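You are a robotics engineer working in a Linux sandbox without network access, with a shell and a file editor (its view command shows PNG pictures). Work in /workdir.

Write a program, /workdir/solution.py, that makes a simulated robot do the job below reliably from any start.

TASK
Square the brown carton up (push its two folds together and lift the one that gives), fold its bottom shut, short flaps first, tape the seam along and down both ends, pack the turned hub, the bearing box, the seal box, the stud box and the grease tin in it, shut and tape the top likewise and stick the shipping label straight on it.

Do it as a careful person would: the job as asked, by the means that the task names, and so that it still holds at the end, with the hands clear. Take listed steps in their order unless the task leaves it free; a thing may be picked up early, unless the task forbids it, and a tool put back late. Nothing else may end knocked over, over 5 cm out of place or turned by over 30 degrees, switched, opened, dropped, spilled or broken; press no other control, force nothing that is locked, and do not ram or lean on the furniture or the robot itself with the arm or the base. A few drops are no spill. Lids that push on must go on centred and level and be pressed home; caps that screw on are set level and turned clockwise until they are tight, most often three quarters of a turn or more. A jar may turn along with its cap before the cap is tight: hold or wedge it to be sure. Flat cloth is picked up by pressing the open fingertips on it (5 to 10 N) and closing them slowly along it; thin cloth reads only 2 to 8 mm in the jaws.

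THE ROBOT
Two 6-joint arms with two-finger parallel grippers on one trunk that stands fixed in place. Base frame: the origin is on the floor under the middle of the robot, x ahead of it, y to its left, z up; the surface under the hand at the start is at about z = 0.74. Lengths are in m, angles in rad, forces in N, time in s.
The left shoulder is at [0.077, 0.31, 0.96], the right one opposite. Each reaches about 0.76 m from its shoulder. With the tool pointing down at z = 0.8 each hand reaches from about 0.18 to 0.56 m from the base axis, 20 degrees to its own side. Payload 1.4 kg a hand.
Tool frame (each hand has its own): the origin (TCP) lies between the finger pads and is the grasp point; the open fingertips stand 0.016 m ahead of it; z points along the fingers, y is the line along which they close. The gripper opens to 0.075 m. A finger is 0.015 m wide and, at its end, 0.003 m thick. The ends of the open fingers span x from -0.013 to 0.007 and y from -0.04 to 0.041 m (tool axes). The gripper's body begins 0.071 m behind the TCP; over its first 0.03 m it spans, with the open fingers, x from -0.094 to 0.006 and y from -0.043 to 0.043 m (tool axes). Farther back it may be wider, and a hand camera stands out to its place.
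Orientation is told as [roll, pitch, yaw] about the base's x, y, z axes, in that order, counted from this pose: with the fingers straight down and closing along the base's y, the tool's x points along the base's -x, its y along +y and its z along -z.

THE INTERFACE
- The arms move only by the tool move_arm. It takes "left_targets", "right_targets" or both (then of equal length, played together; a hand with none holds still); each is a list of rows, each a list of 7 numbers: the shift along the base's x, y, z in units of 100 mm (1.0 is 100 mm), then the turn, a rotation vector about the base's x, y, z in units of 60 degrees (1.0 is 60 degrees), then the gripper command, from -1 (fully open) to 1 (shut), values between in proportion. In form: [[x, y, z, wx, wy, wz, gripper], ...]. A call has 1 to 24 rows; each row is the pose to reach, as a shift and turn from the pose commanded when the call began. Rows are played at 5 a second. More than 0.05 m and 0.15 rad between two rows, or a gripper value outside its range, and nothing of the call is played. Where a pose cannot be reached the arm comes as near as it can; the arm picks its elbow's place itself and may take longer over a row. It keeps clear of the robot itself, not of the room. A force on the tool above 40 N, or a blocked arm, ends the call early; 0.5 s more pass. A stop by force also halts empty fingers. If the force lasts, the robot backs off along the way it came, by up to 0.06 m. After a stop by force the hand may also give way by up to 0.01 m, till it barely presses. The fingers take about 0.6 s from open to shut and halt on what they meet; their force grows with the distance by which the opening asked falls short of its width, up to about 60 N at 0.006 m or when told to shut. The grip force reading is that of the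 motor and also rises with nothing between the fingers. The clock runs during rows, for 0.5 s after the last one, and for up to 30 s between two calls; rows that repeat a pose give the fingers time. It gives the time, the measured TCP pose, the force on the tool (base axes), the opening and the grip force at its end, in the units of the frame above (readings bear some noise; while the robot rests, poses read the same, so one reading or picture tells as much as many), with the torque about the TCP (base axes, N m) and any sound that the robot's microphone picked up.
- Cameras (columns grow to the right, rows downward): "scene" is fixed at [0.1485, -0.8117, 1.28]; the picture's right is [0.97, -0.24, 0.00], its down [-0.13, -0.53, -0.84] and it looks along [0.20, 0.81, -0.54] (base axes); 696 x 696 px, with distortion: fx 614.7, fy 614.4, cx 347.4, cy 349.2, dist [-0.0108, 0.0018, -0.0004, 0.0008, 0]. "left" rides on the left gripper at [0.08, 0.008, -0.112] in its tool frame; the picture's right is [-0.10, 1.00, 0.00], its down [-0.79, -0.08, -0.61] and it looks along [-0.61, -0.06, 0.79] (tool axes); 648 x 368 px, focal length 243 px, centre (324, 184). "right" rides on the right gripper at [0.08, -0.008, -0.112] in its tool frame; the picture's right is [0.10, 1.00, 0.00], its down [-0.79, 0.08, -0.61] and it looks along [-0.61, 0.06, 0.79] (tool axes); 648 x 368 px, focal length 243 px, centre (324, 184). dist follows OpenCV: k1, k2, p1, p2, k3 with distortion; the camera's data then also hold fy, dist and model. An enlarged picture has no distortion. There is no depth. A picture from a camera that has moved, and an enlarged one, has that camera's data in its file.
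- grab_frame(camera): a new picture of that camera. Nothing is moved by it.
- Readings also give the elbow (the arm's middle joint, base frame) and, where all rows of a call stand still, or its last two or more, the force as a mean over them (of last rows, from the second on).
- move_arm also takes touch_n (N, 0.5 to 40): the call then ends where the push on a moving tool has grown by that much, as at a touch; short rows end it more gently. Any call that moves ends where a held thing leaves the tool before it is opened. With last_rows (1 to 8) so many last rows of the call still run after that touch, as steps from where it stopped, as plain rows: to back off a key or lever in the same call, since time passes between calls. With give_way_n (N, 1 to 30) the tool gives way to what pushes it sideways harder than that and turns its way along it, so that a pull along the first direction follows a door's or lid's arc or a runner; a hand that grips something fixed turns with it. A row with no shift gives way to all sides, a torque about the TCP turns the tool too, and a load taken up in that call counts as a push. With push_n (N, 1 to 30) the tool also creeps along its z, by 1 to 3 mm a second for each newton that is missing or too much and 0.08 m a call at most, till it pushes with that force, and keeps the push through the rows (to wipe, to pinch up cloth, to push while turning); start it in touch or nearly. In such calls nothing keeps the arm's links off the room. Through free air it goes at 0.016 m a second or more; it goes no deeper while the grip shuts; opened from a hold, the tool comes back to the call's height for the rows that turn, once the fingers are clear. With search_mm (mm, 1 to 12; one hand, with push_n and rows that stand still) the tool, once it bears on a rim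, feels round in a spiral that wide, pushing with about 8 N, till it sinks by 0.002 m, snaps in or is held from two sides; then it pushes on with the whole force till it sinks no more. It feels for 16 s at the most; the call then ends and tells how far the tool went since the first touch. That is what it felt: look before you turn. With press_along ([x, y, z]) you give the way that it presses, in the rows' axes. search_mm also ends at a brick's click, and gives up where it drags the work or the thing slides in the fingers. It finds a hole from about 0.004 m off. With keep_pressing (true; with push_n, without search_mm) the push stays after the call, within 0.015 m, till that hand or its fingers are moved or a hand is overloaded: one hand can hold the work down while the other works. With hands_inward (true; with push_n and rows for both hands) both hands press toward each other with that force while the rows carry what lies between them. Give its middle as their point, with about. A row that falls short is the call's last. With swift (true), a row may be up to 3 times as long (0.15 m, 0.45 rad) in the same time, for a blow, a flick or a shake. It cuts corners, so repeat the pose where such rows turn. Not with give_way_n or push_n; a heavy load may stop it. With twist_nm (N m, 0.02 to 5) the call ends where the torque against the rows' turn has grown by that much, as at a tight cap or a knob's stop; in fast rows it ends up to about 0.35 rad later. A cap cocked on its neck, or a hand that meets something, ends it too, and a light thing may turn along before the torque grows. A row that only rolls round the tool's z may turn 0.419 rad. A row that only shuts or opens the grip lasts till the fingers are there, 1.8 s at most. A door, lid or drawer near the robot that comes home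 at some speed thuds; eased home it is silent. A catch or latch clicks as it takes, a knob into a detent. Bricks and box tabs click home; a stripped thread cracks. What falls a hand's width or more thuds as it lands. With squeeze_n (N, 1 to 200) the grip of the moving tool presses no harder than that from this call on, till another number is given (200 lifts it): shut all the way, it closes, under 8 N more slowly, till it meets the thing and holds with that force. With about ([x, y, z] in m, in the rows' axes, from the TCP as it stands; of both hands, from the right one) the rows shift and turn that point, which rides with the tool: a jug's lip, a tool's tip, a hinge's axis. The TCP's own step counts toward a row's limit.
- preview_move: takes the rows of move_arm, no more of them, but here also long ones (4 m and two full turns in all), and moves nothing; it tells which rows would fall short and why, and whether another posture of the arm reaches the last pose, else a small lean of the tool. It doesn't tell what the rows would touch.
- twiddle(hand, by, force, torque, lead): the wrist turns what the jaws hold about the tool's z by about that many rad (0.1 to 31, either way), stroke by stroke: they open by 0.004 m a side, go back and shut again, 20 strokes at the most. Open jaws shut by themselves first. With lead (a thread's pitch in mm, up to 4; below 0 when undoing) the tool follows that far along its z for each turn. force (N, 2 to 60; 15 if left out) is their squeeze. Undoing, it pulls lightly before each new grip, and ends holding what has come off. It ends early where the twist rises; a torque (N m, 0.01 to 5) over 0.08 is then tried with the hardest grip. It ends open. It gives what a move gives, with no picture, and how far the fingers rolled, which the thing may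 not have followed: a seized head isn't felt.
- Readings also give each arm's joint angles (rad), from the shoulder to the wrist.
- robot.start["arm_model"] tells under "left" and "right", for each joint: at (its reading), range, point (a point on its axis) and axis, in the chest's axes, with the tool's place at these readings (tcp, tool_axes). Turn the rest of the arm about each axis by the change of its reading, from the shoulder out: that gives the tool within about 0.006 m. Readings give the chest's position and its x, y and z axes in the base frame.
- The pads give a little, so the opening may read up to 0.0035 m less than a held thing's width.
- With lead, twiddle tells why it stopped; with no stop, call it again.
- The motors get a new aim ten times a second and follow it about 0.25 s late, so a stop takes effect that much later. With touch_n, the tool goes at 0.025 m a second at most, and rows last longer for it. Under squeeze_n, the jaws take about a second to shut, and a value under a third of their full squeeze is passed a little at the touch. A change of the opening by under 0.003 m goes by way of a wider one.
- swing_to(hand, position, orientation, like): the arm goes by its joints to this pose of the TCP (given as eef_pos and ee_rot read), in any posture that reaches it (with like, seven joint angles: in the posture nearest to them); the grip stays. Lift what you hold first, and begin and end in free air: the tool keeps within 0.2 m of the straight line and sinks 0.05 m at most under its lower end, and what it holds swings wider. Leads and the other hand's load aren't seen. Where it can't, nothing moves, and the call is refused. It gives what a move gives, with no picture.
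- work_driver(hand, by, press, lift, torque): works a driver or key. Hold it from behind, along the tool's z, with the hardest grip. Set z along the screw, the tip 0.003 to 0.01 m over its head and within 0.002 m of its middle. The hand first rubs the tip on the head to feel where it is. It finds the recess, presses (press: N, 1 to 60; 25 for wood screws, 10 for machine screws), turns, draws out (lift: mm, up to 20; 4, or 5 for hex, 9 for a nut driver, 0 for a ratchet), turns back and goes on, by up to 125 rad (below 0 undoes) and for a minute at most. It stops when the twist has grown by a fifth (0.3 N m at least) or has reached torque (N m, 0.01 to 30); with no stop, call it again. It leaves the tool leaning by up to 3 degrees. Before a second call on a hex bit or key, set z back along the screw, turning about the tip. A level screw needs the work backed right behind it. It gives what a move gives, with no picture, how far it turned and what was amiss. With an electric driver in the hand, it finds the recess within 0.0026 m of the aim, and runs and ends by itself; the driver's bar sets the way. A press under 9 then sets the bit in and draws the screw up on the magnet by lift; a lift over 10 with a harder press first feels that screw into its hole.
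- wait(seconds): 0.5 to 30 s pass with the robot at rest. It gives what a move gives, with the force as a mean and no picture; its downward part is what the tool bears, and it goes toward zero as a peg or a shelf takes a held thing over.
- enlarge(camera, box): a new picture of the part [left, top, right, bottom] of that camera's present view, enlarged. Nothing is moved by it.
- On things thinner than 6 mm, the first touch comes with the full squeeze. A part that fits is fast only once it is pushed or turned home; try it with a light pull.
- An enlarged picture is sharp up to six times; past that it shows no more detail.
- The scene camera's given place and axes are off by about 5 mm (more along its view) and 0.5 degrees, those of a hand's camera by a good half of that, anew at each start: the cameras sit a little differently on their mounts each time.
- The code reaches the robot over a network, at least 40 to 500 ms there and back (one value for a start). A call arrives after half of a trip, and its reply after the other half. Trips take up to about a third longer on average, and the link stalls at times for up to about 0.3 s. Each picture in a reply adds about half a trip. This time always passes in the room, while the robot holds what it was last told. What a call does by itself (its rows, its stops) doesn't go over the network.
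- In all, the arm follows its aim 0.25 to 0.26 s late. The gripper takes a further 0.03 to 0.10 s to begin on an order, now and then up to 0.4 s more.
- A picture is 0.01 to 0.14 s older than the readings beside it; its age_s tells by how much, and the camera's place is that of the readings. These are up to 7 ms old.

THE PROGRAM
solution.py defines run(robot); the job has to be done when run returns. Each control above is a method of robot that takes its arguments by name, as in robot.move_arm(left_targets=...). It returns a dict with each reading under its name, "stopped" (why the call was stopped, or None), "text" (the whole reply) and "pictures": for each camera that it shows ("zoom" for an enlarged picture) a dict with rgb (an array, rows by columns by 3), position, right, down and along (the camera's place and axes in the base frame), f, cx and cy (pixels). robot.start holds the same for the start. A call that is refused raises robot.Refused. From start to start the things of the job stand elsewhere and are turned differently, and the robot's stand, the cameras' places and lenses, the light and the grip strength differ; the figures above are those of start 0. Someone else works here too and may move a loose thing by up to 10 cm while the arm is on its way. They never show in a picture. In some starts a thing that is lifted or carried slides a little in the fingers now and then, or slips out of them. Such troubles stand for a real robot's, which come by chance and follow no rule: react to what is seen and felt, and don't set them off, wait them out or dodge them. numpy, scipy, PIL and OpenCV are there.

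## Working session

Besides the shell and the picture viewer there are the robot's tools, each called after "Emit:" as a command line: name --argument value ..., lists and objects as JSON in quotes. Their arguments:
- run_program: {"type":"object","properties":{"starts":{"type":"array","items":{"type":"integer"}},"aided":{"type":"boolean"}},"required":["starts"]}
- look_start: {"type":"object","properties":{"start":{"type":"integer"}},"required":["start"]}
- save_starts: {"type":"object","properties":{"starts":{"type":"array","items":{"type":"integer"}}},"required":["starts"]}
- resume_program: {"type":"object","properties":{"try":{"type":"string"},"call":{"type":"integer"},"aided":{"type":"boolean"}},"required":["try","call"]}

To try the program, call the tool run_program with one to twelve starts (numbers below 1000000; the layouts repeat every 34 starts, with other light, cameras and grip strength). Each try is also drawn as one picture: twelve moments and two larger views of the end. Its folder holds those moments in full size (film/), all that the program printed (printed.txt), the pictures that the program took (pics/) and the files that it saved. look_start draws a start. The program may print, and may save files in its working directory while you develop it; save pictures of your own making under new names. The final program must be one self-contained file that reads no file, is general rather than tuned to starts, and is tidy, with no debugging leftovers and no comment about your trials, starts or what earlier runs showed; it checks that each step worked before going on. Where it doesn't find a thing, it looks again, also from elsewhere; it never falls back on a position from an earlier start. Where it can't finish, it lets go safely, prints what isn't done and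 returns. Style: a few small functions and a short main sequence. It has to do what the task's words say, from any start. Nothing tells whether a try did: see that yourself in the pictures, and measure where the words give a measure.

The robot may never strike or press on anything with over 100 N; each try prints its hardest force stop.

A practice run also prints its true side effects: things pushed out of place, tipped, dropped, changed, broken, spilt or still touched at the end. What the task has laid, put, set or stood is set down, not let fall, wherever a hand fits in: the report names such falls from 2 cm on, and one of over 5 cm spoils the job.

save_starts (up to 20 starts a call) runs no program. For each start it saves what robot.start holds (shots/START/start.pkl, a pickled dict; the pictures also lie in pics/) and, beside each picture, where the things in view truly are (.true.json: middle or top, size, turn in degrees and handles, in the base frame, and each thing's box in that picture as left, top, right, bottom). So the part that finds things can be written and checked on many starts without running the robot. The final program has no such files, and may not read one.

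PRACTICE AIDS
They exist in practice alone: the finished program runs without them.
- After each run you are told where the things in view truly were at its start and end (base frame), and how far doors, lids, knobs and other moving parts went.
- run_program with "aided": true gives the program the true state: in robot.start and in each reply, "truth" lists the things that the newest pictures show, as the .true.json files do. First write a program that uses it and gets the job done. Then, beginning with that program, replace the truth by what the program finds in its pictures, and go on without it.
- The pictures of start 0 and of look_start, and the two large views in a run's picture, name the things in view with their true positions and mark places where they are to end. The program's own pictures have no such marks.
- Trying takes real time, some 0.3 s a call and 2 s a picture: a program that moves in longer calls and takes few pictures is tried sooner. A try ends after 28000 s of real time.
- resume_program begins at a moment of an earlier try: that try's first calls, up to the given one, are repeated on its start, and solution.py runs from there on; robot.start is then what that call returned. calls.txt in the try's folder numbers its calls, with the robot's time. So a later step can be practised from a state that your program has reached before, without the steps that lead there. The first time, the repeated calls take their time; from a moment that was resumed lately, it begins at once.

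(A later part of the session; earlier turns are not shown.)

```bash
cd /workdir; wc -l dev/*.py; cat mk.sh fin.sh; cat dev/box.py
```

```text
   404 dev/box.py
   285 dev/core.py
    91 dev/dbg.py
     5 dev/dev_run.py
     8 dev/e.py
    15 dev/e1.py
    13 dev/e2.py
    55 dev/e3.py
    19 dev/e_cal.py
    14 dev/e_jam.py
    37 dev/e_long.py
    22 dev/e_prev.py
    24 dev/e_short.py
     6 dev/e_sq.py
    17 dev/e_survey.py
     8 dev/exp1.py
   243 dev/eyes.py
    11 dev/final_run.py
   263 dev/goods.py
    19 dev/ik.py
    96 dev/label.py
   162 dev/look.py
    46 dev/main.py
    91 dev/plan.py
   220 dev/rig.py
   151 dev/see.py
   103 dev/shapes.py
    74 dev/st.py
   256 dev/tape.py
    50 dev/truth.py
    18 dev/util.py
  2826 total
#!/bin/bash
# usage: mk.sh [main part]  (dev build; default dev_run.py)
cd /workdir/dev; cat core.py eyes.py rig.py shapes.py look.py see.py dbg.py box.py tape.py goods.py label.py plan.py main.py ${1:-dev_run.py} > ../solution.py; python3 -m py_compile ../solution.py && python3 -m pyflakes ../solution.py 2>/dev/null | grep undefined; date
#!/bin/bash
# final build
cd /workdir/dev; cat core.py eyes.py rig.py shapes.py look.py see.py box.py tape.py goods.py label.py plan.py main.py final_run.py | grep -v '# DEV$' > ../solution.py; python3 -m py_compile ../solution.py; python3 -m pyflakes ../solution.py; wc ../solution.py; date


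def parked(arm):
    return Aim(arm.shoulder + (0.3, 0.2 * arm.shoulder[1], 0.06), facing(0, 20), OPEN)


def park(rig, *arms):
    rig.travel({arm: parked(arm) for arm in arms})


def arrive(rig, goals):
    before = rig.carton.spot
    rig.arrive(goals, 'carton', lambda: see_carton(rig).spot.off(before) > 0.025)
    return rig.carton


def withdraw(rig):
    """Draw the hands back and up from whatever they touch; a hand that has lost its load counts as empty."""
    for arm in rig.arms:
        if not len(arm.held) or arm.load[0] and arm.width < 0.008:
            arm.work_with(FINGERTIP)
            rig.grasp = rig.grasp if arm is rig.left else None
        back = arm.at + 0.01 * Z - 0.04 * arm.R[:, 2] * (not len(arm.held))
        arm.trim = np.zeros(6)
        with suppress(Upset):
            if not len(arm.held) and arm.aim.grip == SHUT and arm.width > 0.004:
                rig.go(arm, arm.at, grip=jaws(arm.width + 0.02), hold=2)
            rig.follow({arm: [Aim(arm.at), Aim(back), Aim(back + 0.06 * Z)][:3 if arm.at[2] < TABLE + 0.27 else 1]}, speed=0.08)


def until(rig, task, done, step, tries=5):
    """Repeat a step till it has done its work."""
    for left in range(tries, -1, -1):
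        try:
            if done():
                return
            if left:
                step()
        except Upset as trouble:
            log('note', task, trouble)  # DEV
            withdraw(rig)
            see_carton(rig, rig.carton, *rig.carton.variants())
    raise Stuck(f'could not {task}')


def drag_holds(rig, flat, goal):
    """For each arm, where on the flat carton and how a fingertip can drag it; and how easy that is."""
    near, holds, least = rig.others(('table', 'carton', *GOODS)), {}, np.inf
    for arm, places in zip(rig.arms, (((-0.06, 0), (-0.085, -0.04), (-0.085, -0.09)), ((0.17, 0), (0.13, 0)))):
        styles = [(uv, facing(heading(flat.toward(goal, 0.5)(*uv) - arm.shoulder), lean)) for lean in (32, 42, 50, 22, 10) for uv in places]
        holds[arm], ease = rig.easiest(arm, styles, lambda s: [Aim(spot(*s[0], z), s[1], SHUT) for spot in (flat, goal) for z in (0.013, 0.06)], near, 0.2)
        least = min(least, ease)
    return holds, least


def drag_flat(rig, goal):
    """Slide the flat carton under two fingertips."""
    L, R = rig.arms
    flat = rig.carton.base
    holds = drag_holds(rig, flat, goal)[0]
    pull = lambda uv: 2.5 * (goal(*uv) - flat(*uv)) / max(np.linalg.norm(goal(*uv) - flat(*uv)), 0.02)
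    aims = lambda spot, z, press=0, drag=0: {
        arm: Aim(spot(*uv, z), faced, SHUT, drag * pull(uv) - press * Z) for arm, (uv, faced) in holds.items()}
    both = lambda steps, **how: rig.follow({arm: [step[arm] for step in steps] for arm in holds}, **how)
    flat = arrive(rig, aims(flat, 0.06)).base
    both([aims(flat, 0.03)])
    rig.settle(L, R)
    both([aims(flat, 0.013), aims(flat, 0.013, 6)], speed=0.06, hold=1)
    both([aims(flat.toward(goal, s), 0.013, 6, 1) for s in np.linspace(0, 1, 6)], speed=0.07, hold=1)
    for _ in range(2):
        for arm in holds:
            rig.steer(arm, X, Y)
        both([aims(goal, 0.013, 6, 1)], hold=1)
    both([aims(goal, 0.013, 6), aims(goal, 0.016), aims(goal, 0.07)], speed=0.1)
    see_carton(rig, flat_carton(goal), flat_carton(flat))


def opening_hands(rig, flat, gaping):
    """How the left hand is to pin the lip and draw it back, how the right one is to lift the fold, and how easy that is."""
    L, R = rig.arms
    near = rig.others(('table', 'carton'))
    space = {0: room(rig, [flat.block((0.36, 0.27, 0.08), 0.076, 0.013)]) + 0.02}
    if gaping:
        space = {back: room(rig, [flat.block((0.45, 0.245, 0.15), 0.032, 0.013 - back)]) - 0.02 for back in (0, 0.02, 0.04)}
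    pins = [(facing(flat.heading + 90 - off, lean, -90), back) for back in space for off in (15, 25, 35, 45, 55)
            for lean in ((38, 34, 30, 42) if gaping else (28, 24, 33))]
    hooks = [facing(flat.heading + 175, lean, -90) for lean in (38, 33, 28, 23)]

    def eases(pin):
        faced, back = pin
        yield min(space[back], 30 * (flat(0.018, -0.102 - back)[0] - rig.low[0]) - 0.2)
        yield rig.ease(L, Aim(flat(0.018, -0.132, 0.02), faced, SHUT), near)
        yield from (rig.ease(L, Aim(flat(0.018, -0.105 - by), faced, SHUT, -14 * Z), near) for by in {0, back})
    pin, left = best_of(pins, eases, 0.08)
    hook, right = rig.easiest(R, hooks, lambda faced: [Aim(flat(u, -0.03, z), faced, jaws(0.04)) for u, z in ((0.3, 0), (0, 0.09))], near, 0.15)
    return *pin, hook, min(left, right)


def swing_open(rig):
    """Pin the lower flap with the left hand; the right pushes the right fold in and lifts it.

    Of a flat carton only a narrow lip can be pinned, so it is opened a little. Once it gapes, it is drawn
    clear of the things behind it and opened fully."""
    L, R = rig.arms
    flat, wall = rig.carton.base, rig.carton.wall
    gaping = wall > 5
    arc = lambda angle, r: hinge + r * (sincos(angle)[0] * Z + sincos(angle)[1] * flat.a)
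    pin, drawn, hook, ease = opening_hands(rig, flat, gaping)
    log('hook', np.degrees(np.arccos(-hook[2, 2])).round(), 'pin', np.degrees(np.arccos(-pin[2, 2])).round(), heading(pin[:, 2]).round(), drawn, round(ease, 2))  # DEV
    R.work_with(FINGERTIP - 0.02 * Y)
    hinge = flat(0.105, -0.03)
    flat = arrive(rig, {L: Aim(flat(0.018, -0.132, 0.06), pin, SHUT), R: Aim(arc(max(wall - 25, 0), 0.175) + 0.07 * Z, hook, jaws(0.04))}).base
    lip, hinge, n = flat(0.018, -0.132), flat(0.105, -0.03), flat.n
    fold = arc(max(wall - 25, 0), 0.175)
    rig.follow({L: [Aim(lip + 0.02 * Z)], R: [Aim(fold + 0.02 * Z)]}, speed=0.1)
    rig.settle(L, R)
    if gaping:
        lip[2], hinge[2] = rig.floors
        rig.follow({L: [Aim(lip + 0.012 * Z), Aim(lip + 0.028 * n + 0.01 * Z)], R: [Aim(arc(max(wall - 25, 2), 0.175))] * 2}, speed=0.05)
        rig.settle(L, within=0.002)
        lip = lip - drawn * n
        hold = lip + 0.03 * n + 0.002 * Z
        drawing = [Aim(hold + drawn * n, push=-7 * Z), Aim(hold, push=-7 * Z - 1.5 * n)]
        rig.follow({L: drawing * (drawn > 0) + [Aim(hold, push=-14 * Z)]}, speed=0.03, spin=0.15, hold=1)
    else:
        rig.follow({L: [Aim(lip, push=-2 * Z)], R: [Aim(fold, push=-2 * Z)]}, speed=0.03, hold=1)
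        lip[2], hinge[2] = rig.floors = L.at[2], R.at[2]
        rig.follow({L: [Aim(lip + 0.02 * Z), Aim(lip + 0.005 * Z)], R: [Aim(arc(0, 0.175) + 0.025 * Z)] * 2}, speed=0.04)
        rig.settle(L, within=0.001)
        hold = lip + 0.028 * n + 0.002 * Z
        rig.follow({L: [Aim(lip + 0.016 * n + 0.005 * Z), Aim(lip + 0.028 * n, push=n - 3 * Z), Aim(hold, push=n - 13 * Z)]},
                   speed=0.03, spin=0.15, hold=1)
    log('lip height', 1000 * (L.at[2] - lip[2]), rig.floors)  # DEV
    flat = see_carton(rig, rig.carton._replace(spot=rig.carton.spot.moved(0, (L.at - flat(0, -0.114)) @ n))).base
    hinge = flat(0.105, -0.03, hinge[2] - TABLE)
    inward = unit((L.at - arc(0, 0.15)) * (1, 1, 0))
    if gaping:
        steps = [(max(wall - 25, 2), 0.165, 0)] + [(angle, 0.139, 2) for angle in np.arange(max(wall - 10, 4), 66, 5)]
        steps += [(angle, 0.135, 3) for angle in range(70, 141, 10)]
        rig.follow({L: [Aim(hold, push=-14 * Z - 0.7 * push * inward) for _, _, push in steps],
                    R: [Aim(arc(angle, r), push=push * inward) for angle, r, push in steps]}, speed=0.06, hold=1)
        shot(rig, 'max', flat(0, 0, .05))  # DEV
        rig.robot.wait(seconds=5)
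        back = [arc(angle, 0.135) for angle in range(130, 69, -10)] + [arc(60, 0.15), arc(60, 0.17), arc(60, 0.2)]
    else:
        rig.follow({R: [Aim(arc(0, 0.17) + 0.02 * Z), Aim(arc(0, 0.17), push=-Z),
                        Aim(arc(0, 0.143), push=3 * inward - Z)]}, speed=0.04, hold=1)
        hinge = R.at - 0.148 * flat.a
        rig.follow({R: [Aim(arc(angle, 0.145), push=2.5 * inward) for angle in range(5, 36, 5)]}, speed=0.03, hold=5)
        shot(rig, 'gape', flat(0, 0, .05))  # DEV
        back = [arc(15, 0.148), arc(8, 0.165), arc(15, 0.18)]
    rig.follow({R: [Aim(at) for at in back], L: [Aim(hold, push=-13 * Z)] * len(back)}, speed=0.08)
    rig.follow({L: [Aim(L.at + 0.006 * Z - 0.003 * n), Aim(lip + 0.02 * Z), Aim(lip + 0.06 * Z)]}, speed=0.08)
    R.work_with(FINGERTIP)
    see_carton(rig, *map(rig.carton.opened, (75, 45, 15) if gaping else (12, 2)))


def square(rig):
    def step():
        if rig.carton.wall <= 5 and rig.carton.base.off(rig.opening) > 0.02:
            drag_flat(rig, rig.opening)
        else:
            swing_open(rig)
    until(rig, 'square the carton up', lambda: rig.carton.wall > 62, step, 9)


class Carry:
    """A way to clamp the carton's end walls, lift it, roll it about its length and set it down as the goal shows.

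    The left hand's two fingertips turn the carton; the right hand's tip is the pivot. One that stays lying is only slid.
    An open tube is clamped askew, so that the pressure squares it."""

    def __init__(self, rig, carton, goal, lifted=True):
        self.carton, self.goal, self.roll = carton, goal, 90 * (carton.standing != goal.standing)
        self.lift = 0.025 if self.roll else 0.012 * goal.standing * lifted
        overhang = FLAP * sincos(np.clip(-min(carton.flaps[SHORTS]), 0, 90))[0]
        self.away = 0.035 + overhang * (overhang > 0.015)
        marks = [(0, self.away), (1, self.away)] + [(share, 0) for share in np.linspace(0, 1, 7)]
        middle = (carton.spot.heading + goal.spot.heading) / 2
        spins = sorted(range(-105, 121, 15), key=lambda spin: abs(spin - self.roll))
        pivots = lambda way, side: [(way + side * off, lean, spin) for off in (0, 15, 30, 45, 60) for lean in (60, 50, 70) for spin in (0, -45, 45, -90, 90)]
        styles = ([(0, lean, spin) for spin in spins for lean in (65, 75, 55, 88)] if self.lift else pivots(middle, 1), pivots(middle + 180, -1))
        near = [rig.others(['carton']) + [Block(spot(0, 0, z), spot.R, vec(0.098, 0.14, 0.14))]
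                + carton._replace(spot=spot).boards()[4::6] * int(overhang > 0.015)
                for spot, _, z in (self.place(share) for share, _ in marks)]
        self.styles, self.ease = {}, np.inf
        for arm, choices in zip(rig.arms, styles):
            eases = lambda style: (rig.ease(arm, self.aim(arm, style, *mark), blocks) for mark, blocks in zip(marks, near))
            self.styles[arm], ease = best_of(choices, eases, 0.15)
            self.ease = min(self.ease, ease)

    def place(self, share):
        done = np.clip(1.5 * share - 0.25, 0, 1)
        sine, cosine = sincos(self.roll * done)
        height = self.carton.middle * cosine + self.goal.middle * sine + self.lift * min(1, 6 * share, 6 - 6 * share)
        return self.carton.spot.toward(self.goal.spot, done), self.roll * done, height

    def aim(self, arm, style, share, away=0.0, press=0.0):
        spot, turned, z = self.place(share)
        end = -1 if arm.name == 'left' else 1
        slant, across = sincos(self.carton.wall)[1], turn(spot.a, -turned - 90 * self.carton.standing) @ Z
        askew = (0.008 + 0.03 * slant) * (max(self.carton.flaps) < 45)
        reach = LONG / 2 * spot.a + askew * (across + slant * (share == 0) * spot.a)
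        aim = Aim(spot(end * away, 0, z) + end * reach, facing(*style), SHUT, -end * press * unit(reach))
        if end < 0 < self.lift:
            return aim._replace(R=turn(spot.a, style[2] - turned) @ facing(spot.heading, style[1]), grip=jaws(0.06))
        return aim


def carry(rig, goal):
    way, force = Carry(rig, rig.carton, goal), 4.5 if rig.goods else 7
    if way.ease < 0.03:
        way = max(way, Carry(rig, rig.carton, goal, False), key=lambda each: each.ease)
    log('carry', list(way.styles.values()), '%.2f' % way.ease)  # DEV
    both = lambda steps, **how: rig.follow({arm: [way.aim(arm, style, *s) for s in steps] for arm, style in way.styles.items()}, **how)
    way.carton = arrive(rig, {arm: way.aim(arm, style, 0, way.away) for arm, style in way.styles.items()})
    both([(0, 0.02)])
    rig.settle(*rig.arms)
    both([(0, 0.002), (0, 0, force)], speed=0.04, hold=1)
    try:
        both([(share, 0, force) for share in np.linspace(0, 1, 19)[1:]], speed=0.1, spin=0.5, hold=1)
        shot(rig, 'down', goal.spot(0, 0, .1))  # DEV
        both([(1, 0.002), (1, way.away)], speed=0.05)
    except Upset as trouble:
        log('note carry', trouble)  # DEV
        withdraw(rig)
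    see_carton(rig, goal, way.carton)


def bring(rig, station):
    """Have the standing carton at a station, its walls square; they may spring back a little."""
    def step():
        carry(rig, rig.carton._replace(spot=station, wall=90))
        slack.append(12)
    slack = [7]
    until(rig, 'move the carton', lambda: rig.carton.spot.off(station) < 0.03 and abs(rig.carton.wall - 90) < slack[-1], step, 4)


def roll_over(rig, station):
    """Give the carton a quarter turn about its length, so that the side toward the robot comes up."""
    def step():
        goal = rig.carton.rolled(station)
        there, ease = rig.carton._replace(spot=station), Carry(rig, rig.carton, goal).ease
        cramped = rig.carton.spot.off(station) > 0.03 and ease < 0.05 and Carry(rig, rig.carton, there).ease > ease
        carry(rig, there if cramped else goal)
    was = rig.carton.standing
    until(rig, 'turn the carton over', lambda: rig.carton.standing != was, step, 4)


def flap_tip(hinge, out, angle, lever):
    """A point on a flap that is folded inward by an angle."""
    sine, cosine = sincos(angle)
    return hinge + lever * (cosine * Z - sine * out)


def flap_aim(carton, arm, style, angle, effort=0.85, lever=0.06):
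    """The aim for a fingertip on a short flap at an angle; it pushes inward, or outward if the effort is negative."""
    out, (sine, cosine) = carton.spot.a * (-1 if arm.name == 'left' else 1), sincos(angle)
    hinge = carton.spot(0, 0.008, carton.rim) + 0.107 * out
    way, lean = heading(-out) + style[0], np.interp(angle, (0, 135), (style[1], 30)) if effort >= 0 else style[1] - 18
    force = effort * (angle * effort >= 0) * min(2.5 + 0.058 * abs(angle), 7)
    return Aim(flap_tip(hinge, out, angle, lever), facing(way, lean, style[2]), SHUT, -force * (cosine * out + sine * Z))


def flap_styles(rig, carton, poses):
    """For each arm, how it can take these poses at its flap and how easily; both lean alike where they can."""
    near = rig.others(['carton']) + [carton.spot.block((LONG - 0.01, WIDE - 0.01, carton.rim - 0.05))]
    styles, leans = {}, [55, 45, 35]
    for arm, offs in ((rig.right, (0, -10, -20, -30, -40)), (rig.left, (0, 10, 20))):
        styles[arm] = rig.easiest(arm, [(off, lean, roll) for off in offs for lean in leans for roll in (0, -20, 20)],
                                  lambda style: [flap_aim(carton, arm, style, *pose) for pose in poses], near, 0.06)
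        leans.sort(key=lambda lean: abs(lean - styles[arm][0][1]))
    return styles


def work_flaps(rig, start, ready, bend, dwell, leave, outcomes):
    """Bend both short flaps at once, so that the pushes cancel, and keep them bent for a while."""
    styles = flap_styles(rig, rig.carton, [ready] + bend[::2])
    log('fold', list(styles.values()))  # DEV
    aims = lambda pose: {arm: flap_aim(rig.carton, arm, style, *pose) for arm, (style, _) in styles.items()}
    both = lambda poses, **how: rig.follow({arm: [aims(pose)[arm] for pose in poses] for arm in rig.arms}, **how)
    arrive(rig, aims(start))
    both([ready], speed=0.12)
    rig.settle(*rig.arms)
    both(bend, speed=0.06, spin=0.3, hold=1)
    rig.robot.wait(seconds=dwell)
    shot(rig, 'max', rig.carton.spot(0, 0, .1))  # DEV
    both(leave, speed=0.1)
    see_carton(rig, *(rig.carton.bent(SHORTS, angle) for angle in outcomes))


def spread(rig):
    """Bend the short flaps outward, to make way for the hand."""
    bring(rig, rig.folding)
    first, idle = max(*rig.carton.flaps[SHORTS], 0), -1e-3
    bend = [(angle, -0.68, np.interp(angle, (-30, 0), (0.052, 0.06))) for angle in np.linspace(first, -80, 6)]
    leave = [(-50, idle), (-20, idle), (10, idle), (10, idle, 0.11)]
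    work_flaps(rig, (first + 20, idle, 0.11), (first + 30, idle), bend, 2, leave, (-42, -10))


def flare(rig):
    """Pinch the near long flap of the packed carton and bend it outward."""
    def aim(style, angle, lever=0.048, width=0.0):
        faced = turn(carton.spot.a, -angle) @ facing(carton.spot.heading + style[1], style[2])
        return Aim(flap_tip(carton.spot(0, -0.0765, carton.rim), -carton.spot.n, angle, lever), faced, jaws(width))
    carton, near = rig.carton, rig.others(['carton'])
    first, styles = carton.flaps[0], [(arm, way, lean) for lean in (15, 30, 45, 0) for arm, way in zip(rig.arms, (0, 180))]
    style, ease = best_of(styles, lambda style: (rig.ease(style[0], aim(style, angle), near) for angle in (first, -20, -41)), 0.1)
    log('fold flare', style[0].name, style[1:], ease)  # DEV
    arm = style[0]
    carton = arrive(rig, {each: aim(style, first, 0.11, 0.04) if each is arm else parked(each) for each in rig.arms})
    rig.follow({arm: [aim(style, first, width=0.04)]}, speed=0.1)
    rig.settle(arm)
    rig.go(arm, grip=SHUT, hold=3)
    rig.follow({arm: [aim(style, angle) for angle in np.linspace(first, -41, 5)]}, speed=0.06, spin=0.4, hold=10)
    shot(rig, 'max', rig.carton.spot(0, 0, .1))  # DEV
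    rig.follow({arm: [aim(style, angle) for angle in (-30, -20, -10)]}, speed=0.06, spin=0.4)
    rig.follow({arm: [aim(style, -10, width=0.04)]}, hold=2)
    rig.follow({arm: [aim(style, -10, 0.11, 0.04)]}, speed=0.1)
    see_carton(rig, carton.bent([0], -10), carton)


def fold_short(rig):
    """The short flaps spring back, so they are folded well past level."""
    bring(rig, rig.folding)
    first = min(rig.carton.flaps[1], rig.carton.flaps[3], 0)
    work_flaps(rig, (first - 15, 0, 0.11), (first - 25,), [(angle,) for angle in (*np.arange(first, 55, 15), 60, 80, 100, 120, 140)],
               6, [(120, 0), (90, 0), (60, 0), (30, 0), (15, 0, 0.1)], (88, 60, 20, -10))


def long_aim(hinge, out, style, angle, lever=0.06):
    aside = np.interp(angle, (50, 90), (0, 0.025)) * np.cross(Z, out)
    faced = facing(heading(-out) + style[0], np.interp(angle, (0, 70), (style[1], 42)), style[2])
    return Aim(flap_tip(hinge, out, angle, lever) + aside, faced, SHUT)


def long_styles(rig, carton):
    near = rig.others(['carton']) + [carton.spot.block((LONG - 0.01, WIDE - 0.01, carton.middle))]
    aims = lambda side: lambda style: [long_aim(carton.spot(0, 0.08 * side, carton.rim), side * carton.spot.n, style, angle) for angle in (-25, 30, 90)]
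    styles = [(off, lean, roll) for off in (45, 55, 65, 35) for lean in (55, 45, 65) for roll in (0, -20, 20)]
    return {arm: rig.easiest(arm, styles, aims(side), near, 0.06) for arm, side in zip(rig.arms, (1, -1))}


def fold_long(rig):
    """Crease the far flap while the right hand backs the carton, then the near one while the left holds it down."""
    L, R = rig.arms
    bring(rig, rig.taping)
    styles, box = long_styles(rig, rig.carton), rig.carton.spot
    log('fold', list(styles.values()))  # DEV
    n, outs = box.n, {L: box.n, R: -box.n}
    hinges_of = lambda carton: {arm: carton.spot(0, 0, carton.rim + 0.003) + 0.08 * out for arm, out in outs.items()}
    aim = lambda arm, *pose: long_aim(hinges[arm], outs[arm], styles[arm][0], *pose)
    backing = lambda *pose: aim(R, *pose)._replace(R=facing(box.heading + 110, 55))

    def fold(worker, helper, hold, give, angle):
        out, force, lever, start = outs[worker], 4.5, 0.055, hinges[worker] - (helper.at @ n) * n
        for _ in range(8):
            sine, cosine = sincos(min(angle + 14, 90))
            hinge = lambda: start + (helper.at @ n) * n - give * (0.3 + 0.7 * sincos(angle)[1]) * out
            hinges[worker] = hinge()
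            rig.follow({worker: [aim(worker, min(angle + 22, 90), lever)._replace(push=-force * (cosine * out + sine * Z))],
                        helper: [hold._replace(push=hold.push + force * cosine * out)]}, speed=0.06, hold=1)
            reach = worker.at - hinge()
            before, angle, radius = angle, max(np.degrees(np.arctan2(-reach @ out, reach[2])), 0), np.hypot(reach @ out, reach[2])
            log('note %.0f %.0f r%.3f' % (angle, force, radius))  # DEV
            if radius > 0.088:
                raise Upset('the finger has slipped off the flap')
            if angle > 80:
                return
            force = min(force + (2 if angle < before + 10 else 0.8), 13)
            lever = np.clip(lever + 0.6 * (0.058 - radius), 0.035, 0.06)

    hinges, (near, far) = hinges_of(rig.carton), np.clip(rig.carton.flaps[LONGS], (-15, 0), 55)
    hinges = hinges_of(arrive(rig, {L: aim(L, far - 15, 0.11), R: backing(-50, 0.05)}))
    rig.follow({L: [aim(L, far - 25)], R: [backing(-45, 0.035)]}, speed=0.12)
    rig.settle(L, R)
    sine, cosine = sincos(far)
    rig.follow({L: [aim(L, far, 0.055)._replace(push=-2 * (cosine * n + sine * Z))],
                R: [backing(near, 0.025)._replace(push=2 * cosine * n)]}, speed=0.05, hold=1)
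    hinges[L] = hinges[L] + ((R.at - R.aim.at) @ n) * n
    fold(L, R, Aim(R.aim.at), 0.014, far)
    hinges[R] = hinges[L] - 0.16 * n
    pin = aim(L, 90)._replace(at=L.at, push=-(13 if rig.carton.flaps[4] > 45 else 10) * Z)
    rig.follow({L: [pin] * 2, R: [backing(-40, 0.045), aim(R, near - 15)]}, speed=0.08)
    fold(R, L, pin, 0.006, near)
    rig.robot.wait(seconds=4)
    shot(rig, 'folded', box(0, 0, .15), .35)  # DEV
    rig.follow({arm: [aim(arm, *pose) for pose in ((75,), (50,), (20, 0.1))] for arm in rig.arms}, speed=0.1)
    see_carton(rig, *(rig.carton.bent(LONGS, angles) for angles in ((50, 50), (10, 50), (10, 10))))


def fold_shorts(rig):
    """A long flap that leans in bars the way of short ones that stand out, so it is bent outward first."""
    def step():
        if not rig.goods and min(rig.carton.flaps[SHORTS]) < -6 and rig.carton.flaps[0] > 1.5 - 3 * len(tried):
            flare(rig)
        tried.append(True)
        fold_short(rig)
    tried = []
    until(rig, 'fold the short flaps', lambda: min(rig.carton.flaps[SHORTS]) > 79, step)


def fold_longs(rig):
    until(rig, 'fold the long flaps', lambda: min(rig.carton.flaps[LONGS]) > 41, lambda: fold_long(rig), 4)
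```

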